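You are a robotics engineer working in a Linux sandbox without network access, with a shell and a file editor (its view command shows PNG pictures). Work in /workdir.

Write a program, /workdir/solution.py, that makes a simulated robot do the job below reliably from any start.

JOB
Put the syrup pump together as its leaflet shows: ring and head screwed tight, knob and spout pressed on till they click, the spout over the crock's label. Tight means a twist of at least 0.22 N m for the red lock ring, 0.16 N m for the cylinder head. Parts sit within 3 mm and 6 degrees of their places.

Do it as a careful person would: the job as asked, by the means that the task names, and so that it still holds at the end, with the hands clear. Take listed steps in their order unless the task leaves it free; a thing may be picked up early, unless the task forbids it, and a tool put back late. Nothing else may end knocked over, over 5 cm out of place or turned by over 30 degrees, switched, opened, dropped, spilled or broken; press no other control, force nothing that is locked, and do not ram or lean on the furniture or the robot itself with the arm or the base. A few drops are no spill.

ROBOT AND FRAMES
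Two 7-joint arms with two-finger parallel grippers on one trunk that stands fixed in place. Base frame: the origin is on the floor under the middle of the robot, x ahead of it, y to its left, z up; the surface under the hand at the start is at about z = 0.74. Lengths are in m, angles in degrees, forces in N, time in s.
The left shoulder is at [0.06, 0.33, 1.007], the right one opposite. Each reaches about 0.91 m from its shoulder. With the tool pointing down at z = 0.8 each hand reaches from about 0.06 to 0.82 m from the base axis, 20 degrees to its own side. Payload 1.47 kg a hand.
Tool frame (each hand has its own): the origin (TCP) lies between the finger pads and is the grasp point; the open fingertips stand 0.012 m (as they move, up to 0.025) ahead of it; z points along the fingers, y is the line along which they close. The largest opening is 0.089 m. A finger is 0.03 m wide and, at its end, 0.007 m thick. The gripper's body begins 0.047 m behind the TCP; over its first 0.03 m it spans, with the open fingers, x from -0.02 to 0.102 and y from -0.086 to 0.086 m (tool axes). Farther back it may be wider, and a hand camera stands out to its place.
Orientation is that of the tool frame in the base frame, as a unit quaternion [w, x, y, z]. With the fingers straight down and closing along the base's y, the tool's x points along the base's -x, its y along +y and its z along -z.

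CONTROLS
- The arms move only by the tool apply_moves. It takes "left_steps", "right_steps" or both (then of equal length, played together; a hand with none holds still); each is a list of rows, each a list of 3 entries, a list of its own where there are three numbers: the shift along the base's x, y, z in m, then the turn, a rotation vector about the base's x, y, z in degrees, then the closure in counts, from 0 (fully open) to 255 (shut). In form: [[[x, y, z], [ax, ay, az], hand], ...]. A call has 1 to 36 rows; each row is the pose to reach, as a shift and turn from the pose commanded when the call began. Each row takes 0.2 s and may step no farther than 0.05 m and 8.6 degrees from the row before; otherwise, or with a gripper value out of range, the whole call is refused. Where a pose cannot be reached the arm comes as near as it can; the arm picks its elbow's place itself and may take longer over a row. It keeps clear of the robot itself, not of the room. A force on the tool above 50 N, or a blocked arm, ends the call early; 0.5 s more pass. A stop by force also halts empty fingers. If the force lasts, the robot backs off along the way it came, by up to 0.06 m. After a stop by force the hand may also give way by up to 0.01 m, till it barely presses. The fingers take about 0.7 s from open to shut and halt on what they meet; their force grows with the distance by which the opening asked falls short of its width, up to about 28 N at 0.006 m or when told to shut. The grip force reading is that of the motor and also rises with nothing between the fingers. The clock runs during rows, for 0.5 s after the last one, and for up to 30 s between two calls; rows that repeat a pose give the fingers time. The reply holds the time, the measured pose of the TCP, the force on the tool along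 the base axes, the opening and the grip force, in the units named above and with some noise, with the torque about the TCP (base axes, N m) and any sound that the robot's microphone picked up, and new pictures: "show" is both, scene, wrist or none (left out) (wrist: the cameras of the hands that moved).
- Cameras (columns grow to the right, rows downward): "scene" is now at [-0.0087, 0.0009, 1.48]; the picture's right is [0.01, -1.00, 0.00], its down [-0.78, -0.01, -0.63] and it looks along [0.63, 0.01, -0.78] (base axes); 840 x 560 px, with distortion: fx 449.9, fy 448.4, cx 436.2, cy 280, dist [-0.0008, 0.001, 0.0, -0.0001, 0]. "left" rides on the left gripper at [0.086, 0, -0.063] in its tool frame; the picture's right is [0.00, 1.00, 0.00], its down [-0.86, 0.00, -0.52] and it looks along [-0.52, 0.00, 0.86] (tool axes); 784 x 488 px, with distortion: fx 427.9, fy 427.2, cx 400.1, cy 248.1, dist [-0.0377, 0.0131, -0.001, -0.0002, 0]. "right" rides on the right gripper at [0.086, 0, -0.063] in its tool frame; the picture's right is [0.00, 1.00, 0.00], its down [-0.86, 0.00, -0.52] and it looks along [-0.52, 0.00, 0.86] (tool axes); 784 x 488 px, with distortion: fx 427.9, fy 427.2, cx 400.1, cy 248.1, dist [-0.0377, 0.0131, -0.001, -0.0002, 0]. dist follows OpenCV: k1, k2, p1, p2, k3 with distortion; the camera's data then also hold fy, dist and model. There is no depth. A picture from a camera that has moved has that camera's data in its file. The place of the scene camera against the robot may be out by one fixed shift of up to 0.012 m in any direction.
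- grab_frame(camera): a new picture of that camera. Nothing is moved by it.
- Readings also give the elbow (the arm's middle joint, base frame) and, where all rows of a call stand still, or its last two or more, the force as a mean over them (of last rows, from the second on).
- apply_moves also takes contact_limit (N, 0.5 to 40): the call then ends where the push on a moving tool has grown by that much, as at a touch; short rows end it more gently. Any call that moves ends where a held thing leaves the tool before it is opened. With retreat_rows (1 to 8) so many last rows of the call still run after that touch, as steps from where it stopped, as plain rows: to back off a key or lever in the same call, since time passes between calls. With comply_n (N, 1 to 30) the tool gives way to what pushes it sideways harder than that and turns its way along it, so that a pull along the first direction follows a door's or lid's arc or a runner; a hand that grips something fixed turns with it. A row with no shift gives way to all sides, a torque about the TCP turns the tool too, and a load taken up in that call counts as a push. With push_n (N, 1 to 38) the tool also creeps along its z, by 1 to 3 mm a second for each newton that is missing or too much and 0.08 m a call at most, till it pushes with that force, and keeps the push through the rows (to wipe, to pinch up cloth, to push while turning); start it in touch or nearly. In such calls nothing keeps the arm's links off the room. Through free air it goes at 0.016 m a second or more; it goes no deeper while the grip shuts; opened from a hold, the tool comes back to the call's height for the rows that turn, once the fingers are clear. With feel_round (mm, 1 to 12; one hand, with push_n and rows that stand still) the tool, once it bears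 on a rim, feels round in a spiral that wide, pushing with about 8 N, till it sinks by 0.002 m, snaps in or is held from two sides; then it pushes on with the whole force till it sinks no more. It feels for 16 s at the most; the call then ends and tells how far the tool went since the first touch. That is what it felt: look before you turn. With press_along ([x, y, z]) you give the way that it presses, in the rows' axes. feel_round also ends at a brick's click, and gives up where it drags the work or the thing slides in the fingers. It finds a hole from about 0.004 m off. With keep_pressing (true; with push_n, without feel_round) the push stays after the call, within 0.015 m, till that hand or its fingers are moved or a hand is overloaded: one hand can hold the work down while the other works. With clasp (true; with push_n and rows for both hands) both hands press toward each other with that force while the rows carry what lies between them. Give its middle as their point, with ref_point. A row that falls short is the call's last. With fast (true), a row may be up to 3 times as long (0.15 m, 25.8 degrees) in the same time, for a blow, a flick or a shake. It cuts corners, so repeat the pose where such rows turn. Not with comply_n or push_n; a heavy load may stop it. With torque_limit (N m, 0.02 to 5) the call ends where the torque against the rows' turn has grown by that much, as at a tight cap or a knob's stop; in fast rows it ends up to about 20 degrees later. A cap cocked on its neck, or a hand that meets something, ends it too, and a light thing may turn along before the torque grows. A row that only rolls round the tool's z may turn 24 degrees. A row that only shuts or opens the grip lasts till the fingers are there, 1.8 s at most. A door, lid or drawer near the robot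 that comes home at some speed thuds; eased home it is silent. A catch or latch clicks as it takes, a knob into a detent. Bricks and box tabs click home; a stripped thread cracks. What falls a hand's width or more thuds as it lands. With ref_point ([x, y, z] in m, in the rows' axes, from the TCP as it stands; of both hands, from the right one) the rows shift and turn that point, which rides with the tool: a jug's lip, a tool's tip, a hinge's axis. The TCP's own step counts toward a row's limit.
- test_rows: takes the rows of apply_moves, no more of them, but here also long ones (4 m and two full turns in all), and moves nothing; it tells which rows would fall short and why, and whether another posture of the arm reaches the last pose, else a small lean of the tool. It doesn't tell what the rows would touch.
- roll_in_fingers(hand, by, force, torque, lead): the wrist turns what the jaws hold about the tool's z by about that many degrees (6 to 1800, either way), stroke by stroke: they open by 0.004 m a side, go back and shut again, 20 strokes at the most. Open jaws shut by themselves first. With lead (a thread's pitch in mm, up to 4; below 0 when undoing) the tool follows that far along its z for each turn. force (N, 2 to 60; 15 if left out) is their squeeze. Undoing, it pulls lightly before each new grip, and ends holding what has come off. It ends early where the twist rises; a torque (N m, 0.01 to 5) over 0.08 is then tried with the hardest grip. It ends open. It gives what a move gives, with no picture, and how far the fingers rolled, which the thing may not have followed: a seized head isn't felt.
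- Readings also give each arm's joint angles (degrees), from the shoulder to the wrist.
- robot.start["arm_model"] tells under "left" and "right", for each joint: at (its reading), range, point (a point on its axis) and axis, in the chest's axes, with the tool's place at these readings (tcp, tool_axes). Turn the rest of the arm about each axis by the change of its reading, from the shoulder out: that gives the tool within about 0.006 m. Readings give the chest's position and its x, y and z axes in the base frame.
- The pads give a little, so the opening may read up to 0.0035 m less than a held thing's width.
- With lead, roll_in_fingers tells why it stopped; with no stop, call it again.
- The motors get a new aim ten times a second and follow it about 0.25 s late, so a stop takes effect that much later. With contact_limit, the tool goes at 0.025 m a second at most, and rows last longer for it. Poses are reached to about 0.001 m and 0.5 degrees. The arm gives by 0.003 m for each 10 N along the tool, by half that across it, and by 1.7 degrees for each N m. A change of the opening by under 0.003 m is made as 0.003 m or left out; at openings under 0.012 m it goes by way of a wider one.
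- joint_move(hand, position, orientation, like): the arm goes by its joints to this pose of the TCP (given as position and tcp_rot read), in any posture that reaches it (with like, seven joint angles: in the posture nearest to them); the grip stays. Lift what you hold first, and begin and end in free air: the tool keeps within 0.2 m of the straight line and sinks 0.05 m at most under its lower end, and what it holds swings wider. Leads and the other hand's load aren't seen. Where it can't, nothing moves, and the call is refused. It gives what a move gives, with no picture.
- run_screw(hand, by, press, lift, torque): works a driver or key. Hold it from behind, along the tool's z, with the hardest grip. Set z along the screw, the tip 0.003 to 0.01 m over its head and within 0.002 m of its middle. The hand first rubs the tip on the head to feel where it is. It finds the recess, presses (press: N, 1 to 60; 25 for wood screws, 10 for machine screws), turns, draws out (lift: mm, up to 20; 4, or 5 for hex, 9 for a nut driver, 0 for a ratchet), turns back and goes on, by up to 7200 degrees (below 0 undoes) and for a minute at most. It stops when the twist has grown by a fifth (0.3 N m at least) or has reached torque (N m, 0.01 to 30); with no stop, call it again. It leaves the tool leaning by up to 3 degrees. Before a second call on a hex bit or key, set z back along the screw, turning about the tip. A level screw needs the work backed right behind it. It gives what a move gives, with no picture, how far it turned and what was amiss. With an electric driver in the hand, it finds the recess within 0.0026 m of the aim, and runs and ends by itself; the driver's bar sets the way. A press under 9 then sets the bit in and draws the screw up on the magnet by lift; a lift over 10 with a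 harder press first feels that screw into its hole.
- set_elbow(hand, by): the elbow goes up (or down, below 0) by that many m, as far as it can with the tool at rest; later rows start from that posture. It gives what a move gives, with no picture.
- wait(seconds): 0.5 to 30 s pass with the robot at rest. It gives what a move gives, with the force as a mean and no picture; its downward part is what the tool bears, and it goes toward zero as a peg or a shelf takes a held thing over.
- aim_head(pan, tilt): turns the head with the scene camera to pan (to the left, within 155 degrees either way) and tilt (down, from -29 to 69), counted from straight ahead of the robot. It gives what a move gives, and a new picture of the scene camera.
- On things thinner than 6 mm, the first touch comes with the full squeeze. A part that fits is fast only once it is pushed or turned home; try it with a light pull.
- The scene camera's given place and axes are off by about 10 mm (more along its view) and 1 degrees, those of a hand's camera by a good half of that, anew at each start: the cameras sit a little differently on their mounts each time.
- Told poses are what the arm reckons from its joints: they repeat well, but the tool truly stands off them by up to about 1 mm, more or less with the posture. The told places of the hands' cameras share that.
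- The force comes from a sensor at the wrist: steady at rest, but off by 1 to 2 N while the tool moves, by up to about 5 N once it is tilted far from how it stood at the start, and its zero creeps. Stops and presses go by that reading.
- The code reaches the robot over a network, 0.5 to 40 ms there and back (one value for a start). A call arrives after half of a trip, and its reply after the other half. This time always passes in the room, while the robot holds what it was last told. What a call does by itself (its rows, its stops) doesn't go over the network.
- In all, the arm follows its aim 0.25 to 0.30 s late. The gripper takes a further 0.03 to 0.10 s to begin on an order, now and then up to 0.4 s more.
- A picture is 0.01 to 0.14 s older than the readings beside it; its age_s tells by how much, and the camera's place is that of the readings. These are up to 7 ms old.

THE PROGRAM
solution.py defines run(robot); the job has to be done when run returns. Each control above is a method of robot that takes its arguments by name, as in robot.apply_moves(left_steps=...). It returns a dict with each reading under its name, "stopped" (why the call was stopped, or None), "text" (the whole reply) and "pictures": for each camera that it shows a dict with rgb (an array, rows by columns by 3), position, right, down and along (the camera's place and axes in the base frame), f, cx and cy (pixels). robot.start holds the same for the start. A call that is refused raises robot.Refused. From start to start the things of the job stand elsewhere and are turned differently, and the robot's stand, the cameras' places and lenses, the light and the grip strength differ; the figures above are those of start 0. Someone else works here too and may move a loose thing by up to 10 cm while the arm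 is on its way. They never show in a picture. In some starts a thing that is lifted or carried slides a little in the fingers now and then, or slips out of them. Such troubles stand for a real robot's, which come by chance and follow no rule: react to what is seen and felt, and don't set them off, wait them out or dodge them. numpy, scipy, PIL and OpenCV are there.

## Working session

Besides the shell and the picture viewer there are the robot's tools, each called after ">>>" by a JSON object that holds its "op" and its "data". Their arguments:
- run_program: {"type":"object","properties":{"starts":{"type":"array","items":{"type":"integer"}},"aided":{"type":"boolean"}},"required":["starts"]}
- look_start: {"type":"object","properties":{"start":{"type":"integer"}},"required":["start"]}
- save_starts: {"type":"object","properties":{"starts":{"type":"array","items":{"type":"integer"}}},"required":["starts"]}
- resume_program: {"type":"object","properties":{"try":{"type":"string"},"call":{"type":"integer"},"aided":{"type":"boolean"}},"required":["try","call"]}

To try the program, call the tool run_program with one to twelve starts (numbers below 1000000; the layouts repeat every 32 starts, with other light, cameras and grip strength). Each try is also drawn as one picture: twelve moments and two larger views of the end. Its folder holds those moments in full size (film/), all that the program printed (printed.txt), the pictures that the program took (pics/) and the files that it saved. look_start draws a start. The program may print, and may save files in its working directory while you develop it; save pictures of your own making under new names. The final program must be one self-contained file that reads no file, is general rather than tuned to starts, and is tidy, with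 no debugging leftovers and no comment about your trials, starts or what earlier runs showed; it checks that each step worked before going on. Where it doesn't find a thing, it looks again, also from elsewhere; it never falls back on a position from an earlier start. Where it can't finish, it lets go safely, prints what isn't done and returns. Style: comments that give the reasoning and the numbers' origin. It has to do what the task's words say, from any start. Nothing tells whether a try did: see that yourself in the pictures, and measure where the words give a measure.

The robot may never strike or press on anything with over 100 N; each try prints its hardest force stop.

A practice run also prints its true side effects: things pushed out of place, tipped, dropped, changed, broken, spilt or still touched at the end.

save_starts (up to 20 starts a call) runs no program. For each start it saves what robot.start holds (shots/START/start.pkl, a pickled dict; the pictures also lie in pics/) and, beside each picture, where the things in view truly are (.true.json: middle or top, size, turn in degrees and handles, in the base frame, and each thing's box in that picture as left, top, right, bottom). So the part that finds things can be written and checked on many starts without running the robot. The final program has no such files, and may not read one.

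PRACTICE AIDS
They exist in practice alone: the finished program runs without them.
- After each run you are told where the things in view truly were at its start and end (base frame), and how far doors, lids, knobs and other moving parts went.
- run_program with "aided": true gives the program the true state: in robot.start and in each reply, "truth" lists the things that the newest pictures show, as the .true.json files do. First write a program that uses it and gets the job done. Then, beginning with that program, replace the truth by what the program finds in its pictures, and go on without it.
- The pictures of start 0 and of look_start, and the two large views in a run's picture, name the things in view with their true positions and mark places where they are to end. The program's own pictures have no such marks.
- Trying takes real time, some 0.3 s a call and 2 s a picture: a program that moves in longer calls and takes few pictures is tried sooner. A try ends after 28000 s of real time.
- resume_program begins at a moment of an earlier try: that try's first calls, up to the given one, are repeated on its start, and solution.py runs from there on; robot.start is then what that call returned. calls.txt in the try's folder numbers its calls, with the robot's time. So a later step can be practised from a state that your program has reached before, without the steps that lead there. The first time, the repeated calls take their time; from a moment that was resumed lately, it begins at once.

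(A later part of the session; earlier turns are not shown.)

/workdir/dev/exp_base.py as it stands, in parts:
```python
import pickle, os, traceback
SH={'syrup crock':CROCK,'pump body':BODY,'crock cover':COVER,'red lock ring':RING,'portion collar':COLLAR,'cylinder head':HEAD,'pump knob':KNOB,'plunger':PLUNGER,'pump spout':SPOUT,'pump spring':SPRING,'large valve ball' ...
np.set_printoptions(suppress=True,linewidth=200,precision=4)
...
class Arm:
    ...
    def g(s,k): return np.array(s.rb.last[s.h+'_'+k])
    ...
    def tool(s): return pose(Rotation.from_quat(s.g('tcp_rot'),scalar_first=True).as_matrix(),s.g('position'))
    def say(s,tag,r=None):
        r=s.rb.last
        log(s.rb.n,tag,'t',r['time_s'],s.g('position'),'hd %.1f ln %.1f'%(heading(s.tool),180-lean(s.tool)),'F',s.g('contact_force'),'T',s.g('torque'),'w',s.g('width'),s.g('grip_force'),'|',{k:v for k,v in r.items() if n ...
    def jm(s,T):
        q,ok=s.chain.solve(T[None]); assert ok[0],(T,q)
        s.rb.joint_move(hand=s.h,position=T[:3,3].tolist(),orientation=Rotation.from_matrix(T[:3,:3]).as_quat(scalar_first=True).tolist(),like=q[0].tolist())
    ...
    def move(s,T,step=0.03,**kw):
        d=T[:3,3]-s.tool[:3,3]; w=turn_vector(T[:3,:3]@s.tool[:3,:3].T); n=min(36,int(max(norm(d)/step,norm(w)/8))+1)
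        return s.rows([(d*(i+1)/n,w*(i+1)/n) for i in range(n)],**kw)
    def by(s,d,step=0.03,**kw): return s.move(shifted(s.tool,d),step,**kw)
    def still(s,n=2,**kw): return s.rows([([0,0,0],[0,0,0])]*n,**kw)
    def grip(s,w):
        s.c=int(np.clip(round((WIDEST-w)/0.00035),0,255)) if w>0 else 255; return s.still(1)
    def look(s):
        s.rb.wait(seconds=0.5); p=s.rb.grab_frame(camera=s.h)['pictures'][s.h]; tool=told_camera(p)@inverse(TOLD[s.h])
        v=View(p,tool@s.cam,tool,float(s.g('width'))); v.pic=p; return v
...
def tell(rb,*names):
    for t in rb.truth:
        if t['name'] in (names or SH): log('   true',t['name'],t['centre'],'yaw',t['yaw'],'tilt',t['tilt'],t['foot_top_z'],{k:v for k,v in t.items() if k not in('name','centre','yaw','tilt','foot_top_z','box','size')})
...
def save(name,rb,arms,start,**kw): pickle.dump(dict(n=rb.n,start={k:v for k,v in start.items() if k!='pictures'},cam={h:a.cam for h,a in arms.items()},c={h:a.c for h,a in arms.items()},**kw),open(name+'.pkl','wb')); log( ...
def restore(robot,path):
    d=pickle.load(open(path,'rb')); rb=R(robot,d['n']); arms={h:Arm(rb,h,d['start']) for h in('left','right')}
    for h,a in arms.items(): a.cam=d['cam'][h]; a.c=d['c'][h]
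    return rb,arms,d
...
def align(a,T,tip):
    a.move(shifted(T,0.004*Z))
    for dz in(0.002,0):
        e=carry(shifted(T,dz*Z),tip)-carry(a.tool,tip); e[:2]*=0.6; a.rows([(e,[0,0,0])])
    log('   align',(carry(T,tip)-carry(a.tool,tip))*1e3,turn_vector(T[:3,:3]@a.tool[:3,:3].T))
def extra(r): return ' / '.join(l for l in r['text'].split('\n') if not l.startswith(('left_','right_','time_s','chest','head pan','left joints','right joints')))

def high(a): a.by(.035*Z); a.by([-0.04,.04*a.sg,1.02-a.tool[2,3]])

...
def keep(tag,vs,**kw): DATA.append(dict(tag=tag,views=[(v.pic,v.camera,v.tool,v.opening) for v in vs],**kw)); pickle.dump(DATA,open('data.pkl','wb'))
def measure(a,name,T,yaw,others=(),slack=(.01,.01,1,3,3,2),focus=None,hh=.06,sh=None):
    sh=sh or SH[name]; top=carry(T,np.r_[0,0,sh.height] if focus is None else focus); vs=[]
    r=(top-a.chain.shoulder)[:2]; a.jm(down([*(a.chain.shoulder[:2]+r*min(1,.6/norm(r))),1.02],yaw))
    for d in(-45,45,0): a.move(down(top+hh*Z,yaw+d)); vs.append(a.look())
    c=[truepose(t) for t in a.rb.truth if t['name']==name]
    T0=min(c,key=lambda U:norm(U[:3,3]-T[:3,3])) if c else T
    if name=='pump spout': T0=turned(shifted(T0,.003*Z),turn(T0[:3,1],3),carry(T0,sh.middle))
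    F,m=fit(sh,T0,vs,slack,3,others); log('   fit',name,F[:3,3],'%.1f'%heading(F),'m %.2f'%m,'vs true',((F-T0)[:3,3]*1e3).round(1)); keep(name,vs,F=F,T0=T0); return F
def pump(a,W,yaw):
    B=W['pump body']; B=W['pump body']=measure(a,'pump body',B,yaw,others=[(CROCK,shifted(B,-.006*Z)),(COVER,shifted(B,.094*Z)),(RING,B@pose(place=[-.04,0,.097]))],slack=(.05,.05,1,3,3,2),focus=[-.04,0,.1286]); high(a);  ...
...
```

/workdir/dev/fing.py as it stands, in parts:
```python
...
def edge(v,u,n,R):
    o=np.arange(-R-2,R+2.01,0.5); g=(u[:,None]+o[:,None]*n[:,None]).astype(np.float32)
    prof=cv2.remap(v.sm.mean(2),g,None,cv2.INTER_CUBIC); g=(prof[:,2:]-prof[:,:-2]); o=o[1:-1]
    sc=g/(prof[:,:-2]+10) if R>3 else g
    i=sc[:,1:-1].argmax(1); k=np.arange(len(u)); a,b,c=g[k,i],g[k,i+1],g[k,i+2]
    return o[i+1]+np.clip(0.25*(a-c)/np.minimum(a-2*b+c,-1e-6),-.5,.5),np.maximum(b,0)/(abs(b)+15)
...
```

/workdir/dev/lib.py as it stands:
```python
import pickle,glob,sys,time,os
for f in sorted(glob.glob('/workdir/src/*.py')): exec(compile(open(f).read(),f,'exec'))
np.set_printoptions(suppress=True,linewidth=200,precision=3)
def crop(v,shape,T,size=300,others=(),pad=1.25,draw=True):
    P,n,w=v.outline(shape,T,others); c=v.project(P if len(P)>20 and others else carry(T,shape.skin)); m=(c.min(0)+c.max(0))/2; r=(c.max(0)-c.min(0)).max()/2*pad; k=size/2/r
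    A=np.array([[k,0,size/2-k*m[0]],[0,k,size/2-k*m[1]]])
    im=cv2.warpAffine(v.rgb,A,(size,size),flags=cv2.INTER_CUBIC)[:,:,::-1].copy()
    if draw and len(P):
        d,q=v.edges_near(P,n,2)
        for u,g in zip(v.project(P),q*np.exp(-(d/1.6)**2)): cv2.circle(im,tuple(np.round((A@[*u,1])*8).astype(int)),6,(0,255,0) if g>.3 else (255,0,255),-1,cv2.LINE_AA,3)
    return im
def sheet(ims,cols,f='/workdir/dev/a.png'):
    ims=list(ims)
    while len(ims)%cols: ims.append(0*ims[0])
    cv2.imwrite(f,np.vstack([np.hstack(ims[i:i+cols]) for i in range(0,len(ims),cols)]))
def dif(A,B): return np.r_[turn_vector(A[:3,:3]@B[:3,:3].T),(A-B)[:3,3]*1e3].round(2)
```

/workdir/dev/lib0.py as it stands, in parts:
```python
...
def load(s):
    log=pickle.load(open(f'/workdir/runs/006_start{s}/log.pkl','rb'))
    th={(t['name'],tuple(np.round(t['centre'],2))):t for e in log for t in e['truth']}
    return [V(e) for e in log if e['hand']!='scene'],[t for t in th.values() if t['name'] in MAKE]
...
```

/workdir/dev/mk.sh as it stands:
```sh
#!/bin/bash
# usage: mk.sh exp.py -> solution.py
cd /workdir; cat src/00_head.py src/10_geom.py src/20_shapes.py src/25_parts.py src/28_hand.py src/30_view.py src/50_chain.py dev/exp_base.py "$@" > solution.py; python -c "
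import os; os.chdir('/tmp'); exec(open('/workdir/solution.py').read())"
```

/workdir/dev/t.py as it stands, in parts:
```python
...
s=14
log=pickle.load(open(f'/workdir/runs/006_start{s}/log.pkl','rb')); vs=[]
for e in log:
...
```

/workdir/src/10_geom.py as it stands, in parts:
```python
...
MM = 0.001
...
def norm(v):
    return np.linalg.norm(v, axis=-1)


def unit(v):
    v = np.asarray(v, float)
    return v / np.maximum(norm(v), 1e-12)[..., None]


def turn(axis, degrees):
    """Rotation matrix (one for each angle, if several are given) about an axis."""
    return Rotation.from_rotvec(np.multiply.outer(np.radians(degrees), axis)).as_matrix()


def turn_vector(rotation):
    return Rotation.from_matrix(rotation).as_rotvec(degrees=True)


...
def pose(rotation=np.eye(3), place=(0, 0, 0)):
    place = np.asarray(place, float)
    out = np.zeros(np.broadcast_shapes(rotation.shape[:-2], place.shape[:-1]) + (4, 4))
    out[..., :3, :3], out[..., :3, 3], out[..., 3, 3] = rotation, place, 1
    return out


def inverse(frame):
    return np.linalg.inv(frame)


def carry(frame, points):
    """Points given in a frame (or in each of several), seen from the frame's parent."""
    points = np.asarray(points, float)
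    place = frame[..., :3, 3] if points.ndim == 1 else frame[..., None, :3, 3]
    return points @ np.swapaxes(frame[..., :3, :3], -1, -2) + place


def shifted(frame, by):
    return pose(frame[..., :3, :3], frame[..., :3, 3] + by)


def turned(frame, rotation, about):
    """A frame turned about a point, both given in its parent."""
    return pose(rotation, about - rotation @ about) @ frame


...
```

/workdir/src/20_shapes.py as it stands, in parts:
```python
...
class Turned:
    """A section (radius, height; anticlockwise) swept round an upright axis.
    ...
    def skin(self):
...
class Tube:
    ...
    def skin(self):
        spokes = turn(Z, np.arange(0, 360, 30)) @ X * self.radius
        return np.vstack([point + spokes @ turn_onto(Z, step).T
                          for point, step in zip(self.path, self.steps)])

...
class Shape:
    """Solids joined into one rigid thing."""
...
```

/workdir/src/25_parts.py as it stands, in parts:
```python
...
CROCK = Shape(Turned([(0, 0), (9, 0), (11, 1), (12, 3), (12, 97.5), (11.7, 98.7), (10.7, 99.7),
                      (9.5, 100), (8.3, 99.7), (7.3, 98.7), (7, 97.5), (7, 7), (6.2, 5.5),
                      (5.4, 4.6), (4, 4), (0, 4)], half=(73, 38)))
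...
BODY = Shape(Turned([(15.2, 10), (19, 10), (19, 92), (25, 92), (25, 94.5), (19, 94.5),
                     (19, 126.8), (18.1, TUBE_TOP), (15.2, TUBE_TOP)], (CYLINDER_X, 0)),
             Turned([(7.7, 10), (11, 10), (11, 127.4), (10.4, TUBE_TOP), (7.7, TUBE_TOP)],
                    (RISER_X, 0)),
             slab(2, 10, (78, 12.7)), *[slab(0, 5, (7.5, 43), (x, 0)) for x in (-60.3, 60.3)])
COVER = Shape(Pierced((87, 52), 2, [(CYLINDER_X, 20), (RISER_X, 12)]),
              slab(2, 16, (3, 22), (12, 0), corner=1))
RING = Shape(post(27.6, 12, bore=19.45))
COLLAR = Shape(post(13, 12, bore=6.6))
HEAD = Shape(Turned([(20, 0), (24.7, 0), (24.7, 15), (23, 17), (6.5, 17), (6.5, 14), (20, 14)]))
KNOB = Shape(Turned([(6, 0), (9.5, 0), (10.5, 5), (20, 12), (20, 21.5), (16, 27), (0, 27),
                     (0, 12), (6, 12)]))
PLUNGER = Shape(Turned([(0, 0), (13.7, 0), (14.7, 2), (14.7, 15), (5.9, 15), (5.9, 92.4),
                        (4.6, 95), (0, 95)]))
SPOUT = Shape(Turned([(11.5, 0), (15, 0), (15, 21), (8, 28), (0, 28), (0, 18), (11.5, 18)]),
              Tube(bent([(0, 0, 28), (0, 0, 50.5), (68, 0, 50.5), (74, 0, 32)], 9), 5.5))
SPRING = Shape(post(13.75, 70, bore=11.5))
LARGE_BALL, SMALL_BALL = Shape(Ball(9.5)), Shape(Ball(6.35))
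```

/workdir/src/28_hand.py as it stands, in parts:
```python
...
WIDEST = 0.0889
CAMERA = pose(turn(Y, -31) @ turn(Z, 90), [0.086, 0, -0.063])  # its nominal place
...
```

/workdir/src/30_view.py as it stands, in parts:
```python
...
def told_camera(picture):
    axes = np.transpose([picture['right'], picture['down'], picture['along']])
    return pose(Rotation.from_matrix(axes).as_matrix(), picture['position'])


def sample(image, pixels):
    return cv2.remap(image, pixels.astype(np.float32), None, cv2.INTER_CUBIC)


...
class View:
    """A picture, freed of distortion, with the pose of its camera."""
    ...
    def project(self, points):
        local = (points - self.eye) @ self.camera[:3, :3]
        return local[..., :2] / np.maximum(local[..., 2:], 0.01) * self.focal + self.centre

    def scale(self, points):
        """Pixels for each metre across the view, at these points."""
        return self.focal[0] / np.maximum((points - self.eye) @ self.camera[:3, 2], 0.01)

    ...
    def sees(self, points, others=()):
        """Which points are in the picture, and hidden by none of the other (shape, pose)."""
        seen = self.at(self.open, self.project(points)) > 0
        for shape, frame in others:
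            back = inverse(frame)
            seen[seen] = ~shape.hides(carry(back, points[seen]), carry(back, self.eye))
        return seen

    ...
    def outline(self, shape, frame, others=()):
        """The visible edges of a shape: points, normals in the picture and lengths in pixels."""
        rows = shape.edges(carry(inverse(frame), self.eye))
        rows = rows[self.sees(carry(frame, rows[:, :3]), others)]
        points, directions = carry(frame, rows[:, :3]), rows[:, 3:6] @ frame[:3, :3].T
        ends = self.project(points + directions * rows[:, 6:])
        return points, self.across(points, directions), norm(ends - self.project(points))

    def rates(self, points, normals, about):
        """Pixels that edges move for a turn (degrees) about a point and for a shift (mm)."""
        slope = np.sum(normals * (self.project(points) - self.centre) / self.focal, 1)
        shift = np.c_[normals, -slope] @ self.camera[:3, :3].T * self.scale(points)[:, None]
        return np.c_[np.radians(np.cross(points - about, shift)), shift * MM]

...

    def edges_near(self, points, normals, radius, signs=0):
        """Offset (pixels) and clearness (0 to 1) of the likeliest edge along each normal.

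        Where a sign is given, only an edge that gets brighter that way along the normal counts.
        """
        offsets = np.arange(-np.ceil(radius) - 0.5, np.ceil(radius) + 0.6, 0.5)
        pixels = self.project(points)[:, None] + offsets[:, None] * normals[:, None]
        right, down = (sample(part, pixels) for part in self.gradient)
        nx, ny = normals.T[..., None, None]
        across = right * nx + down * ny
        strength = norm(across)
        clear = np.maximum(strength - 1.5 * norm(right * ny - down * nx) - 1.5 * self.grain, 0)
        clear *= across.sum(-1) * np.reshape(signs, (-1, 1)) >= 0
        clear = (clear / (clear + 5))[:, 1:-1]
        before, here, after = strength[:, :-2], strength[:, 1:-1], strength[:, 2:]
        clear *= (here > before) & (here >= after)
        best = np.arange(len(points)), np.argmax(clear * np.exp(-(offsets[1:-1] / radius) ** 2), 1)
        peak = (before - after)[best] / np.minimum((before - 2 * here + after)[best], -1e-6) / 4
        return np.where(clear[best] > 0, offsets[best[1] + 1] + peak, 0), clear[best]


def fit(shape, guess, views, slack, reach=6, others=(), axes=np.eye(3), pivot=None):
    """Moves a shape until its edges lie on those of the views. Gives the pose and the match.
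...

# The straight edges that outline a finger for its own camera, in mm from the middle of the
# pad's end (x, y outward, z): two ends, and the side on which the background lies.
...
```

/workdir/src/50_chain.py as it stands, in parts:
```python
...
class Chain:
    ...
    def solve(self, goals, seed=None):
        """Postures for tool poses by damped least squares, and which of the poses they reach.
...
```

View /workdir/dev/a.png

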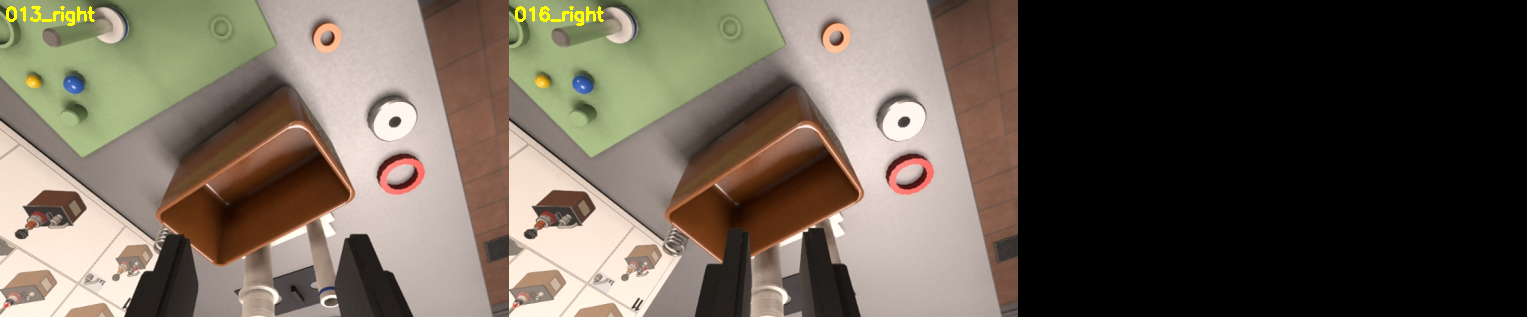

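```bash
cd /workdir; export OMP_NUM_THREADS=1 OPENBLAS_NUM_THREADS=1; cat >> dev/lib.py <<'EOF'
TOLD={'left':pose(turn(Y,-0.14)@CAMERA[:3,:3],[.08552,.00007,-.06221]),'right':pose(turn(Y,-0.14)@CAMERA[:3,:3],[.08764,-.0002,-.06468])}
FC=pickle.load(open('/workdir/dev/fc.pkl','rb')); TR=pickle.load(open('/workdir/dev/truth.pkl','rb'))
SH={'syrup crock':CROCK,'pump body':BODY,'crock cover':COVER,'red lock ring':RING,'portion collar':COLLAR,'cylinder head':HEAD,'pump knob':KNOB,'plunger':PLUNGER,'pump spout':SPOUT,'pump spring':SPRING,'large valve ball':LARGE_BALL,'small valve ball':SMALL_BALL}
def truepose(t):
    shape=SH[t['name']]; Rm=turn(Z,t['yaw']-90); T=pose(Rm,np.array(t['centre'])-Rm@shape.middle); T[2,3]=t['foot_top_z'][0]; return T
def D(x): return pose(Rotation.from_rotvec(np.radians(x[:3])).as_matrix(),np.array(x[3:6])*1e-3)
EOF
cat > dev/cal3.py <<'EOF'
exec(open('/workdir/dev/lib.py').read())
USE=['syrup crock','red lock ring','portion collar','large valve ball','small valve ball','crock cover','cylinder head','pump body','pump knob']
f=lambda E:np.r_[turn_vector(E[:3,:3]),E[:3,3]*1e3]
def bundle(vs,things,C,sched,free):
    obs=[t for t in things if t['tilt']==0 and t['name'] in USE]; k=0; f0=vs[0].focal.copy()
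    T0=[truepose(t) for t in obs]; Ts=[T.copy() for T in T0]
    for R in sched:
        N=7+6*len(obs); H=np.zeros((N,N)); g=np.zeros(N); rs=[]
        for v in vs:
            v.camera=v.tool@C; v.eye=v.camera[:3,3]; v.focal=f0*(1+k/100)
            for i,t in enumerate(obs):
                sh=SH[t['name']]
                if not v.sees(carry(Ts[i],sh.skin[::20])).any(): continue
                P,n,w=v.outline(sh,Ts[i],[(SH[o['name']],Ts[j]) for j,o in enumerate(obs) if j!=i and o['name'] in('syrup crock','pump body')])
                if len(P)<10: continue
                d,q=v.edges_near(P,n,R); w=w/3*q/(1+(d/(0.3*R))**2)*min(1,150/len(P))**.5; rs.append(d[q>0.4])
                J=np.c_[-v.rates(P,n,v.tool[:3,3])@np.kron(np.eye(2),v.tool[:3,:3]),free*np.sum((v.project(P)-v.centre)*n,1)/100,v.rates(P,n,Ts[i][:3,3])@np.kron(np.eye(2),Ts[i][:3,:3])]
                ix=np.r_[0:7,7+6*i:13+6*i]; H[np.ix_(ix,ix)]+=J.T@(J*w[:,None]); g[ix]+=J.T@(w*d)
        H/=10; g/=10
        for i in range(len(obs)):
            x=f(inverse(Ts[i])@T0[i]); kk=1/np.array([.002,.002,1,2,2,2])**2*(R/2)**2; ix=np.arange(7+6*i,13+6*i)
            H[ix,ix]+=kk; g[ix]+=kk*x
        x=np.linalg.solve(H+1e-3*np.eye(N),g); C=D(x[:6])@C; k+=x[6]; Ts=[T@D(x[7+6*i:13+6*i]) for i,T in enumerate(Ts)]
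    for v in vs: v.focal=f0
    off=np.array([T[:3,3]-U[:3,3] for T,U in zip(Ts,T0)])*1e3
    return C,k,np.median(abs(np.concatenate(rs))),off[norm(off)>.01].mean(0),off[norm(off)>.01].std(0)
for s in map(int,sys.argv[1:]):
    log=pickle.load(open(f'/workdir/runs/006_start{s}/log.pkl','rb'))
    for h in('left','right'):
        vs=[]
        for e in log:
            if e['hand']==h and e['tag']!='finger': tool=told_camera(e['pic'])@inverse(TOLD[h]); vs.append(View(e['pic'],tool@FC[s,h],tool,0.0887))
        C,k,m,off,sd=bundle(vs,TR[s],FC[s,h],(6,5,4,4,3,3,2,2),1)
        print(s,h,dif(FC[s,h],CAMERA)[3:],'d',dif(C,FC[s,h]),'f%% %.2f'%k,round(m,2),off.round(1),sd.round(1),flush=True)
EOF
(python dev/cal3.py 12 14 18 29 & python dev/cal3.py 30 13 20 27; wait)
```

```text
30 left [-1.93 -3.34  4.01] d [ 0.03 -0.34 -0.11  0.46  0.07  0.08] f% 0.09 0.42 [0.  0.3 0.1] [0.2 0.2 0.3]
12 left [-4.83 -1.21  0.56] d [ 0.05 -0.13 -0.1   0.19  0.1  -1.16] f% 0.13 0.55 [-0.7  0.6  0.4] [0.3 0.3 0.6]
12 right [-5.24  0.75 10.52] d [-0.03  0.06 -0.06  0.13 -0.03 -0.25] f% 0.12 0.37 [1.1 0.4 0.3] [0.3 0.4 0.4]
30 right [ 7.58  4.79 -0.03] d [-0.16 -0.37 -0.27  0.47 -0.43  0.13] f% -0.02 0.37 [ 0.2 -0.  -0. ] [0.2 0.3 0.2]
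14 left [ 2.08 -0.51  2.72] d [ 0.05  0.08 -0.17 -0.03  0.1  -0.5 ] f% 0.14 0.49 [ 0.4  0.1 -0. ] [0.2 0.3 0.4]
13 left [-0.93 -2.01  5.96] d [ 0.   -0.14 -0.03  0.24  0.03  0.35] f% 0.06 0.45 [ 0.4 -0.5  0. ] [0.2 0.3 0.3]
14 right [-7.51  1.62  9.3 ] d [ 0.04 -0.09 -0.07  0.23  0.17 -0.45] f% 0.06 0.36 [0.2 0.2 0.1] [0.2 0.4 0.3]
13 right [ 5.   -6.23 -0.17] d [-0.07 -0.06 -0.11  0.9  -0.22 -1.09] f% 0.41 0.42 [ 0.1  0.3 -0.1] [0.2 0.2 0.2]
20 left [-3.76 -3.2  -1.19] d [ 0.02 -0.22  0.02  0.46  0.04 -0.55] f% 0.01 0.38 [-1.  -0.1 -0.1] [0.4 0.3 0.3]
18 left [ 0.18  2.61 -4.89] d [-0.04 -0.26 -0.08  0.71 -0.29 -0.16] f% 0.35 0.45 [ 0.1 -0.5 -0.3] [0.3 0.3 0.3]
18 right [-0.63 -3.91 -1.56] d [-0.01 -0.18  0.06  0.09 -0.12  0.1 ] f% -0.30 0.4 [ 1.4 -0.7  0.1] [0.5 0.4 0.4]
20 right [  7.82   1.09 -11.65] d [-0.17  0.05 -0.11  0.2  -0.36 -0.42] f% 0.18 0.41 [0.5 0.3 0.2] [0.3 0.4 0.4]
29 left [-2.67  0.25 -8.02] d [ 0.01  0.08 -0.05 -0.02  0.05 -0.41] f% 0.11 0.48 [-0.  -0.3 -0.2] [0.3 0.2 0.4]
27 left [-3.64  6.77 -6.89] d [-0.04 -0.15  0.03  0.44 -0.07 -0.  ] f% 0.12 0.47 [0.5 0.  0.1] [0.2 0.4 0.3]
29 right [-9.54 -1.94  7.89] d [-0.23 -0.21 -0.21  0.2  -0.42 -0.36] f% -0.03 0.59 [ 0.3 -0.2  0.1] [0.3 0.4 0.5]
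27 right [13.39 -5.24 -4.84] d [-0.09 -0.07  0.01  0.2  -0.2   0.11] f% 0.07 0.38 [ 0.1 -0.   0.1] [0.2 0.3 0.2]
```

```bash
cd /workdir; export OMP_NUM_THREADS=1 OPENBLAS_NUM_THREADS=1; cat runs/013_start9/pics/252_right.json; cat >> dev/lib.py <<'EOF'
import json
def loadpic(f):
    p=json.load(open(f[:-4]+'.json')); p['rgb']=cv2.imread(f)[:,:,::-1].copy(); return p
EOF
cat > /tmp/t.py <<'EOF'
import sys; exec(open('/workdir/dev/cal3.py').read())
C=pickle.load(open(f'/workdir/runs/009_start9/s1.pkl','rb'))['cam']['right']; vs=[]
for n in(249,252,277,280,333,336):
    p=loadpic(f'/workdir/runs/013_start9/pics/{n}_right.png'); tool=told_camera(p)@inverse(TOLD['right']); vs.append(View(p,tool@C,tool,.0887))
th=[t for t in TR[9] if t['name'] in('large valve ball','plunger','pump knob')]
for t in th:
    F=truepose(t)
    for i in range(3): F,m=fit(SH[t['name']],F,vs,(.01,.01,1,3,3,3),4); print(t['name'],dif(F,truepose(t)),m)
USE.append('plunger')
C2,k,m,off,sd=bundle(vs,th,C,(8,8,6,5,4,4,3,3,2,2),0); print(dif(C2,C),m,off,sd)
EOF
python /tmp/t.py
```

```text
{"position": [0.6416, -0.0783, 0.8953], "right": [0.5, 0.8661, -0.0016], "down": [0.7427, -0.4278, 0.5151], "along": [0.4454, -0.2588, -0.8571], "f": 427.9, "cx": 400.1, "cy": 248.1, "fy": 427.2, "dist": [-0.0377, 0.0131, -0.001, -0.0002, 0], "model": "radial", "age_s": 0.107}large valve ball [ 0.   -0.    0.01  1.4  -1.75 -0.81] 0.5726403519139908
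large valve ball [ 0.   -0.    0.03  1.46 -1.78 -0.94] 0.570696695081697
large valve ball [ 0.   -0.    0.04  1.47 -1.78 -0.95] 0.5705132128600491
plunger [-0.    0.    0.   -0.03 -1.59  0.53] 0.5735937107085772
plunger [-0.    0.01  0.   -0.05 -1.57  0.73] 0.5722921629052435
plunger [-0.    0.01  0.   -0.05 -1.57  0.72] 0.5725810501394604
pump knob [0. 0. 0. 0. 0. 0.] 0.0
pump knob [0. 0. 0. 0. 0. 0.] 0.0
pump knob [0. 0. 0. 0. 0. 0.] 0.0
[-0.28 -0.25  0.01  0.69 -0.72  0.39] 0.36039589904082253 [ 0.445 -1.627 -0.018] [0.721 0.11  0.574]
```

```bash
cd /workdir; export OMP_NUM_THREADS=1 OPENBLAS_NUM_THREADS=1; cat > /tmp/t.py <<'EOF'
exec(open('/workdir/dev/lib.py').read())
C=pickle.load(open(f'/workdir/runs/009_start9/s1.pkl','rb'))['cam']
d=pickle.load(open('/workdir/runs/015_start9/data.pkl','rb'))[0]; print(d['T0'][:3,3])
TOP=Shape(Turned([(15.2,109),(19,109),(19,126.8),(18.1,128.6),(15.2,128.6)],(-40,0)),Turned([(7.7,96),(11,96),(11,127.4),(10.4,128.6),(7.7,128.6)],(50,0)))
for f in['013_start9/pics/239_right','013_start9/pics/242_right','013_start9/pics/231_left','013_start9/pics/321_left','013_start9/pics/294_right']+[g[14:-4] for g in sorted(glob.glob('/workdir/runs/015_start9/pics/*right.png'))]:
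    h=f.split('_')[-1]; p=loadpic(f'/workdir/runs/{f}.png'); tool=told_camera(p)@inverse(TOLD[h]); v=View(p,tool@C[h],tool,.0887)
    out=[]
    for z in(-2,0,2):
        G=shifted(d['T0'],z*MM*Z)
        for i in range(3): G,m=fit(TOP,G,[v],(.05,.05,2,3,3,3),3)
        out.append((m,dif(G,d['T0'])))
    print(f,tool[:3,3],max(out,key=lambda o:o[0]))
EOF
python /tmp/t.py
```

```text
[0.571 0.085 0.746]
013_start9/pics/239_right [0.606 0.075 0.975] (np.float64(0.5744072668919332), array([-0.  ,  0.02, -0.65,  1.33, -1.9 ,  1.35]))
013_start9/pics/242_right [0.607 0.075 0.925] (np.float64(0.5654262322927471), array([-0.01,  0.06, -0.7 ,  1.08, -1.83,  1.38]))
013_start9/pics/231_left [0.609 0.077 0.869] (np.float64(0.5461378021136217), array([-0.06, -0.05, -0.67, -1.17, -1.41,  0.36]))
013_start9/pics/321_left [0.611 0.076 0.951] (np.float64(0.5080710950753531), array([ 0.05, -0.04, -0.37, -1.1 , -1.  ,  0.43]))
013_start9/pics/294_right [0.619 0.081 0.912] (np.float64(0.44505427759027505), array([ 0.03,  0.03, -2.08,  1.14, -0.19,  2.48]))
015_start9/pics/307_right [0.611 0.076 0.933] (np.float64(0.5701019260958877), array([ 0.05,  0.05, -0.34,  1.21, -1.68,  1.69]))
015_start9/pics/310_right [0.612 0.077 0.933] (np.float64(0.5939376642102066), array([-0.05, -0.01, -0.45,  1.51, -1.13,  2.89]))
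015_start9/pics/314_right [0.612 0.077 0.933] (np.float64(0.557013710875367), array([-0.01,  0.03, -0.59,  1.11, -1.02,  2.61]))
```

```bash
cd /workdir; export OMP_NUM_THREADS=1 OPENBLAS_NUM_THREADS=1; cp src/30_view.py dev/30_view_old.py; python - <<'EOF'
s=open('src/30_view.py').read()
a=s.index("    def edges_near("); b=s.index("# The straight edges that outline")
s=s[:a]+'''    def crossings(self, points, normals, radius, signs=0):
        """The edges that each normal crosses within a radius, in half-pixel steps along it.

        Gives their exact offsets and how clear they are (0 to 1; 0 where there is none). With
        a sign, only an edge counts that gets brighter that way along the normal.
        """
        offsets = np.arange(-np.ceil(radius) - 0.5, np.ceil(radius) + 0.6, 0.5)
        pixels = self.project(points)[:, None] + offsets[:, None] * normals[:, None]
        right, down = (sample(part, pixels) for part in self.gradient)
        nx, ny = normals.T[..., None, None]
        across = right * nx + down * ny
        strength = norm(across)
        clear = np.maximum(strength - 1.5 * norm(right * ny - down * nx) - 1.5 * self.grain, 0)
        clear *= across.sum(-1) * np.reshape(signs, (-1, 1)) >= 0
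        before, here, after = strength[:, :-2], strength[:, 1:-1], strength[:, 2:]
        peak = (here > before) & (here >= after)
        finer = (before - after) / np.minimum(before - 2 * here + after, -1e-6) / 4
        return offsets[1:-1] + finer * peak, (clear / (clear + 5))[:, 1:-1] * peak

    def edges_near(self, points, normals, radius, signs=0):
        """Offset (pixels) and clearness of the likeliest edge along each normal."""
        offsets, clear = self.crossings(points, normals, radius, signs)
        best = np.arange(len(points)), np.argmax(clear * np.exp(-(offsets / radius) ** 2), 1)
        return offsets[best], clear[best]


def best_step(rates, weights, offsets, clear, stiffness, moved, starts):
    """The change of a pose that brings most of its edges onto crossings, and what it scores.

    Rims and chamfers give parallel edges on which a fit can stick, so it is run from many starts
    at once. They are spread so that they move the edges about as far as crossings are known.
    """
    count, width = clear.shape
    nearest = ndimage.distance_transform_edt(clear < 0.1, sampling=(width, 1),
                                             return_distances=False, return_indices=True)
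    own = nearest[0] == np.arange(count)[:, None]
    offsets, clear = offsets[tuple(nearest)], clear[tuple(nearest)] * own
    squares = (rates[:, :, None] * rates[:, None]).reshape(count, -1)
    mean_square = (weights @ squares).reshape(6, 6) / weights.sum()
    spread = np.linalg.inv(np.diag(stiffness) + mean_square / (width / 12) ** 2)
    steps = np.random.default_rng(0).normal(size=(starts, 6)) @ np.linalg.cholesky(spread).T
    steps[0] = 0
    for tolerance in np.geomspace(max(width / 12, 1), 0.8, 8):
        moves = steps @ rates.T
        at = np.arange(count), np.clip(2 * moves + width / 2, 0, width - 1).astype(int)
        misses = (offsets[at] - moves) ** 2 + tolerance ** 2
        fits = weights * clear[at] * tolerance ** 2 / misses
        scores = fits.sum(1) - (moved + steps) ** 2 @ stiffness
        square = ((fits / misses) @ squares).reshape(-1, 6, 6) + np.diag(stiffness)
        pull = (fits / misses * offsets[at]) @ rates - stiffness * moved
        steps = np.linalg.solve(square, pull[..., None])[..., 0]
    best = np.argmax(scores)
    return steps[best], fits[best].sum()


def fit(shape, guess, views, slack, reach=6, others=(), axes=np.eye(3), pivot=None):
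    """Moves a shape until its edges lie on those of the views. Gives the pose and the match.

    slack is the expected error of the guess about (degrees) and along (mm) the given axes, at
    the pivot; reach is how far (mm) edges are looked for. The match is the share of the outline
    that lies on a clear edge.
    """
    frame, moved, match = guess, np.zeros(6), 0
    stiffness = 1 / np.square(slack, dtype=float)
    for distance, starts in ((reach, 60), (reach / 2, 30), (0.7, 1)):
        about = carry(frame, shape.middle if pivot is None else pivot)
        outlines = [(view, *view.outline(shape, frame, others)) for view in views]
        outlines = [outline for outline in outlines if len(outline[1])]
        if not outlines:
            return guess, 0
        radius = np.clip(max(o[0].scale(about) for o in outlines) * distance * MM, 3, 40)
        # Errors along an edge go together: some 8 pixels of it count as one measurement.
        rows = [(view.rates(points, normals, about) @ np.kron(np.eye(2), axes), lengths / 8,
                 *view.crossings(points, normals, radius, shape.sign))
                for view, points, normals, lengths in outlines]
        rates, weights, offsets, clear = map(np.concatenate, zip(*rows))
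        step, found = best_step(rates, weights, offsets, clear, stiffness, moved, starts)
        moved += step
        frame = shifted(turned(frame, turn(axes @ step[:3], 1), about), axes @ step[3:] * MM)
        match = found / (weights.sum() + 4)
    return frame, match


'''+s[b:]
open('src/30_view.py','w').write(s)
EOF
cat > /tmp/t.py <<'EOF'
exec(open('/workdir/dev/lib.py').read())
d=pickle.load(open('/workdir/runs/015_start9/data.pkl','rb'))[0]; vs=[View(*v) for v in d['views']]
TOP=Shape(Turned([(15.2,109),(19,109),(19,126.8),(18.1,128.6),(15.2,128.6)],(-40,0)),Turned([(7.7,96),(11,96),(11,127.4),(10.4,128.6),(7.7,128.6)],(50,0)))
rng=np.random.default_rng(1)
for v in vs:
    t=time.time(); out=[]
    for i in range(6):
        G=d['T0']@D(rng.normal(size=6)*[0,0,1,1.5,1.5,1.5]); G,m=fit(TOP,G,[v],(.05,.05,2,3,3,3),5); out.append(np.r_[dif(G,d['T0'])[2:],m])
    print(np.array(out).T,(time.time()-t)/6)
EOF
python /tmp/t.py
```

```text
[[-0.37  -0.37  -0.37  -0.37  -0.37  -0.86 ]
 [ 1.27   1.26   1.26   1.26   1.26   0.95 ]
 [-1.78  -1.77  -1.78  -1.78  -1.77  -1.13 ]
 [ 1.76   1.76   1.76   1.76   1.76   2.29 ]
 [ 0.436  0.436  0.435  0.436  0.435  0.364]] 0.027467528978983562
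[[-0.48  -0.48  -0.48  -0.47  -0.48  -0.48 ]
 [ 1.48   1.48   1.48   1.48   1.48   1.48 ]
 [-1.06  -1.06  -1.06  -1.06  -1.06  -1.07 ]
 [ 2.95   2.95   2.96   2.95   2.96   2.96 ]
 [ 0.468  0.468  0.468  0.468  0.468  0.468]] 0.0281753937403361
[[-0.94  -0.58  -0.96  -0.91  -1.02  -0.6  ]
 [ 0.66   1.17   0.57   0.68   0.45   1.14 ]
 [-0.76  -1.07  -0.74  -0.78  -0.7   -1.04 ]
 [ 3.28   2.62   3.38   3.24   3.53   2.66 ]
 [ 0.438  0.425  0.438  0.438  0.44   0.43 ]] 0.02454698085784912
```

```bash
cd /workdir; export OMP_NUM_THREADS=1 OPENBLAS_NUM_THREADS=1; cat > /tmp/t.py <<'EOF'
exec(open('/workdir/dev/lib.py').read())
d=pickle.load(open('/workdir/runs/015_start9/data.pkl','rb'))[0]; vs=[View(*v) for v in d['views']]
def top(c=1,cz=1,c2=1,cz2=1,b=15.2,br=7.7,h=128.6,hr=128.6,r=19,rr=11): return Shape(Turned([(b,60),(17,60),(17,109),(r,109),(r,h-cz),(r-c,h),(b,h)],(-40,0)),Turned([(br,96),(rr,96),(rr,hr-cz2),(rr-c2,hr),(br,hr)],(50,0)))
def rect(v,G,x,r,z=.1286):
    g=np.mgrid[-r:r:500j,-r:r:500j].transpose(1,2,0)*MM; c=carry(G,[x*MM,0,z]); R=v.tool[:3,:3]
    P=c-g[...,:1]*unit(R[:,0]*[1,1,0])+g[...,1:]*unit(R[:,1]*[1,1,0]); im=sample(v.rgb,v.project(P))[:,:,::-1].copy(); im=(255*(im/255.)**2).astype(np.uint8)
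    for k in range(-r,r+1): 
        u=int(250+k*250/r); cv2.line(im,(248-3*(k%5==0),u),(252,u),(255,0,255),1); cv2.line(im,(u,248-3*(k%5==0)),(u,252),(255,0,255),1)
    return im
TOP=Shape(Turned([(15.2,109),(19,109),(19,126.8),(18.1,128.6),(15.2,128.6)],(-40,0)),Turned([(7.7,96),(11,96),(11,127.4),(10.4,128.6),(7.7,128.6)],(50,0)))
ims=[];im2=[]
for v in vs:
    G,m=fit(TOP,d['T0']@D([0,0,-.5,-1.3,1,2.3]),[v],(.05,.05,.3,1,1,1),3); ims.append(rect(v,G,-40,24)); im2.append(rect(v,G,50,15))
sheet(ims+im2,3)
EOF
python /tmp/t.py
```

```text
(no output)
```

View /workdir/dev/a.png

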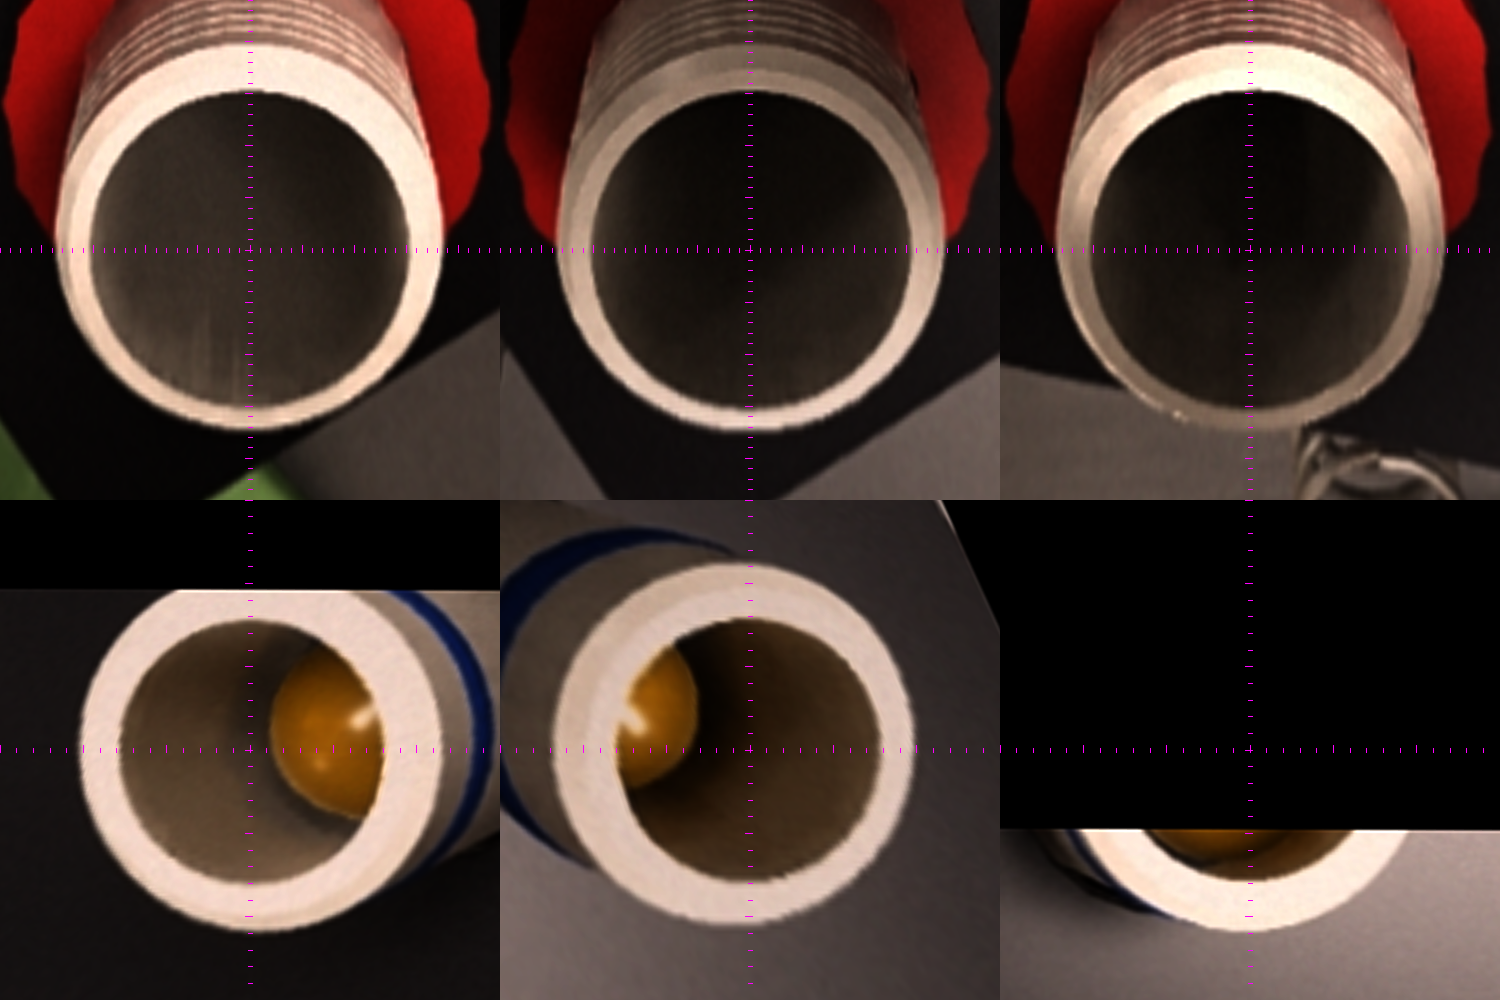

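```bash
cd /workdir; export OMP_NUM_THREADS=1 OPENBLAS_NUM_THREADS=1; cat >> dev/lib.py <<'EOF'
def tune(make,p0,cases,slack,steps=(.4,.2,.1),keys=None):
    """cases: list of (pose, views[, others]); coordinate search on summed match"""
    p=dict(p0); cases=[list(c) for c in cases]
    def ev(p,upd=False):
        sh=make(**p); t=0
        for c in cases:
            F,m=fit(sh,c[0],c[1],slack,2.5 if upd else 1,*c[2:]); t+=m
            if upd: c[0]=F
        return t/len(cases)
    for st in steps:
        ev(p,True); best=ev(p)
        for k in keys or p:
            for sg in(1,-1):
                moved=False
                while True:
                    q=dict(p); q[k]=round(q[k]+sg*st,2); m=ev(q)
                    if m>best+3e-4: p,best,moved=q,m,True
                    else: break
                if moved: break
        print(st,round(best,3),p,flush=True)
    return p,cases
EOF
cat > /tmp/t.py <<'EOF'
exec(open('/workdir/dev/lib.py').read())
d=pickle.load(open('/workdir/runs/015_start9/data.pkl','rb'))[0]; vs=[View(*v) for v in d['views']]
C=pickle.load(open(f'/workdir/runs/009_start9/s1.pkl','rb'))['cam']
for f in['013_start9/pics/239_right','013_start9/pics/242_right','013_start9/pics/231_left']:
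    h=f.split('_')[-1]; p=loadpic(f'/workdir/runs/{f}.png'); tool=told_camera(p)@inverse(TOLD[h]); vs.append(View(p,tool@C[h],tool,.0887 if h=='right' else .069))
def top(c,cz,c2,cz2,b,br,hr,r,rr,xr,zr,zc): return Shape(Turned([(b,60),(17,60),(17,zr),(19,zr),(r,128.6-cz),(c,128.6),(b,128.6)],(-40,0)),Turned([(br,zc),(rr,zc),(rr,hr-cz2),(c2,hr),(br,hr)],(xr,0)))
p,c=tune(top,dict(c=17.3,cz=1.7,c2=10,cz2=1.3,b=15.3,br=7.9,hr=128.6,r=18.6,rr=11,xr=50,zr=109,zc=96),[(d['T0']@D([0,0,-.5,-1.3*(i<5)+1.2*(i==5),1,2-1.6*(i==5)]),[v],[(RING,d['T0']@D([0,0,0,-41,1,99]))]) for i,v in enumerate(vs)],(.05,.05,1,2,2,2))
for k in c: print(dif(k[0],d['T0']))
EOF
python /tmp/t.py
python - <<'EOF'
s=open('dev/exp_base.py').read()
s=s[:s.index("def pump(")]+'''
TOP=Shape(Turned([(15.3,109),(19,109),(18.6,127),(17.3,128.6),(15.3,128.6)],(-40,0)),Turned([(7.9,96),(11,96),(11,127.3),(10,128.6),(7.9,128.6)],(50,0)))
def pump(a,W,yaw,hh=.06):
    B=W['pump body']; B=W['pump body']=measure(a,'pump body',B,yaw,slack=(.05,.05,1,3,3,2),focus=[-.04,0,.1286],sh=TOP,hh=hh); high(a); return B
def fetch(a,W,name,yaw,z,opening,spot,key=None,gap=.004,w=0,hh=.07,yaw2=None,others=(),target=None):
    a.grip(WIDEST); P=measure(a,name,W[key or name],yaw,hh=hh); B=W['pump body']
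    G=down(carry(P,[0,0,z]),yaw); a.grip(opening); a.move(shifted(G,0.03*Z)); a.move(G,0.01); vb=a.look(); P,m=fit(SH[name],P,[vb],(.01,.01,.1,.5,.5,.5),1.5); a.grip(w); a.say('shut '+name)
    v0=a.look(); held=inverse(vb.tool)@P; log('   held',held[:3,3]*1e3,m); held[1,3]=0; a.by(0.08*Z); tg=carry(B,spot); a.by([-.03,0,tg[2]+z+.02-a.tool[2,3]])
    T=down(tg,yaw if yaw2 is None else yaw2); T=shifted(T,tg-carry(T,held[:3,3])); a.move(shifted(T,0.02*Z)); a.move(shifted(T,.012*Z)); v=a.look()
    B2,m=fit(target or TOP,B,[v],(.05,.05,1,2,2,2),3,[(SH[name],v.tool@held)]); log('   hover',((B2-B)[:3,3]*1e3).round(1),m); W['pump body']=B2; T=shifted(T,carry(B2,spot)-tg)
    align(a,shifted(T,gap*Z),held[:3,3]); keep('held '+name,[vb,v0,v,a.look()],held=held,B=B2); tell(a.rb,name,'red lock ring'); return T
CYL=[-.04,0,.1286]
'''
open('dev/exp_base.py','w').write(s)
EOF
cat > dev/exp6.py <<'EOF'
def run(robot):
    rb,arms,d=restore(robot,'/workdir/runs/013_start9/s5.pkl'); W=d['W']; st=d['start']; a=arms['right']; a.grip(WIDEST)
    B=pump(a,W,-100); cyl=carry(B,CYL)
    T=fetch(a,W,'large valve ball',-140,.0275,.035,CYL,gap=.001,hh=.1); a.grip(.035); a.say('let go'); log(extra(rb.last)); high(a); a.jm(view(cyl,.2,-140,0)); a.look(); tell(rb,'large valve ball')
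    a.jm(a.park); a=arms['left']; save('s5',rb,arms,st,W=W)
    T=fetch(a,W,'pump spring',-130,.075,.05,CYL,hh=.1); a.move(shifted(T,-.047*Z),.003,contact_limit=3); a.say('spring in'); a.grip(.05); log(extra(rb.last)); high(a); a.jm(view(cyl,.2,160,0)); a.look(); tell(rb,'pump spring')
    a.jm(a.park); a=arms['right']; a.grip(WIDEST); save('s6',rb,arms,st,W=W)
    T=fetch(a,W,'plunger',-70,.095,.04,CYL); a.still(); save('s7',rb,arms,st,W=W,T=T); a.move(shifted(T,-.066*Z),.003,contact_limit=3); a.say('plunger in'); log(T[:3,3]); a.look(); tell(rb,'plunger','pump spring')
    for f in(3,6,10):
        if a.tool[2,3]>T[2,3]-.02: a.still(5,push_n=f); a.say('push %d'%f)
    a.look(); tell(rb,'plunger','pump spring')
    a.still(); save('s8',rb,arms,st,W=W,T=T)
EOF
dev/mk.sh dev/exp6.py
```

```text
0.4 0.516 {'c': 17.7, 'cz': 2.9, 'c2': 10, 'cz2': 1.3, 'b': 15.3, 'br': 7.9, 'hr': 129.4, 'r': 19.4, 'rr': 11, 'xr': 50, 'zr': 107.8, 'zc': 96.4}
0.2 0.52 {'c': 17.7, 'cz': 2.9, 'c2': 9.8, 'cz2': 1.3, 'b': 15.3, 'br': 7.9, 'hr': 129.4, 'r': 19.4, 'rr': 11, 'xr': 50, 'zr': 107.8, 'zc': 96.4}
0.1 0.527 {'c': 17.7, 'cz': 2.8, 'c2': 9.8, 'cz2': 1.3, 'b': 15.3, 'br': 7.8, 'hr': 129.4, 'r': 19.4, 'rr': 11, 'xr': 49.9, 'zr': 107.8, 'zc': 96.5}
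[ 0.02  0.03 -0.62  1.43 -1.8   1.41]
[-0.02 -0.02 -0.08  1.73 -0.97  2.51]
[ 0.    0.01 -0.36  1.07 -1.11  2.78]
[ 0.    0.01 -0.47  1.2  -2.01  1.75]
[ 0.01  0.03 -0.47  0.97 -1.91  1.6 ]
[-0.02 -0.04  0.   -1.08 -0.49 -0.43]
```

>>> {"op": "resume_program", "data": {"try": "runs/013_start9", "call": 256, "aided": true}}

```text
start 9: the program ran to its end; ended at 521 s after 129 calls; force stops 0; side effects: sp plunger is still touched; picture: runs/016_start9/film.png
truly, at the start (base frame, m): syrup crock middle [0.57, 0.073, 0.79], turned -84.0 degrees; pump body middle [0.602, 0.207, 0.804], turned -89.0 degrees; crock cover middle [0.66, 0.352, 0.748], turned -92.0 degrees; large valve ball middle [0.682, -0.098, 0.757], turned -150.0 degrees; small valve ball middle [0.718, -0.122, 0.754], turned -36.0 degrees; pump spring middle [0.71, 0.099, 0.775], turned -177.0 degrees; plunger middle [0.61, -0.119, 0.795], turned -107.0 degrees; portion collar middle [0.432, -0.213, 0.746], turned -39.0 degrees; portion collar middle [0.442, -0.006, 0.746], turned -160.0 degrees; red lock ring middle [0.423, 0.191, 0.746], turned 9.0 degrees; cylinder head middle [0.411, 0.108, 0.748], turned 5.0 degrees; pump knob middle [0.505, -0.16, 0.761], turned 38.0 degrees; pump spout middle [0.592, -0.191, 0.775], turned -92.0 degrees; crumb pan middle [0.45, -0.4, 0.749], turned -90.0 degrees; black roller middle [0.625, -0.305, 0.765], turned -90.0 degrees; drying board middle [0.617, -0.127, 0.754], turned -92.0 degrees
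truly, at the end (base frame, m): syrup crock middle [0.573, 0.086, 0.79], turned -101.0 degrees; pump body middle [0.571, 0.085, 0.81], turned -101.0 degrees; crock cover middle [0.571, 0.084, 0.848], turned -102.0 degrees; large valve ball middle [0.611, 0.077, 0.771], turned 42.0 degrees; small valve ball middle [0.523, 0.096, 0.859], turned -32.0 degrees; pump spring middle [0.612, 0.078, 0.805], turned -170.0 degrees; plunger middle [0.611, 0.078, 0.914], turned -107.0 degrees; portion collar middle [0.432, -0.213, 0.746], turned -39.0 degrees; portion collar middle [0.442, -0.006, 0.746], turned -160.0 degrees; red lock ring middle [0.611, 0.077, 0.849], turned -16.0 degrees; cylinder head middle [0.411, 0.108, 0.748], turned 5.0 degrees; pump knob middle [0.505, -0.16, 0.761], turned 38.0 degrees; pump spout middle [0.591, -0.191, 0.774], turned -92.0 degrees; drying board middle [0.617, -0.127, 0.754], turned -92.0 degrees; syrup pump leaflet middle [0.889, -0.035, 0.873], turned -85.0 degrees; black thumb nut middle [0.565, 0.712, 0.822], turned -90.0 degrees
```

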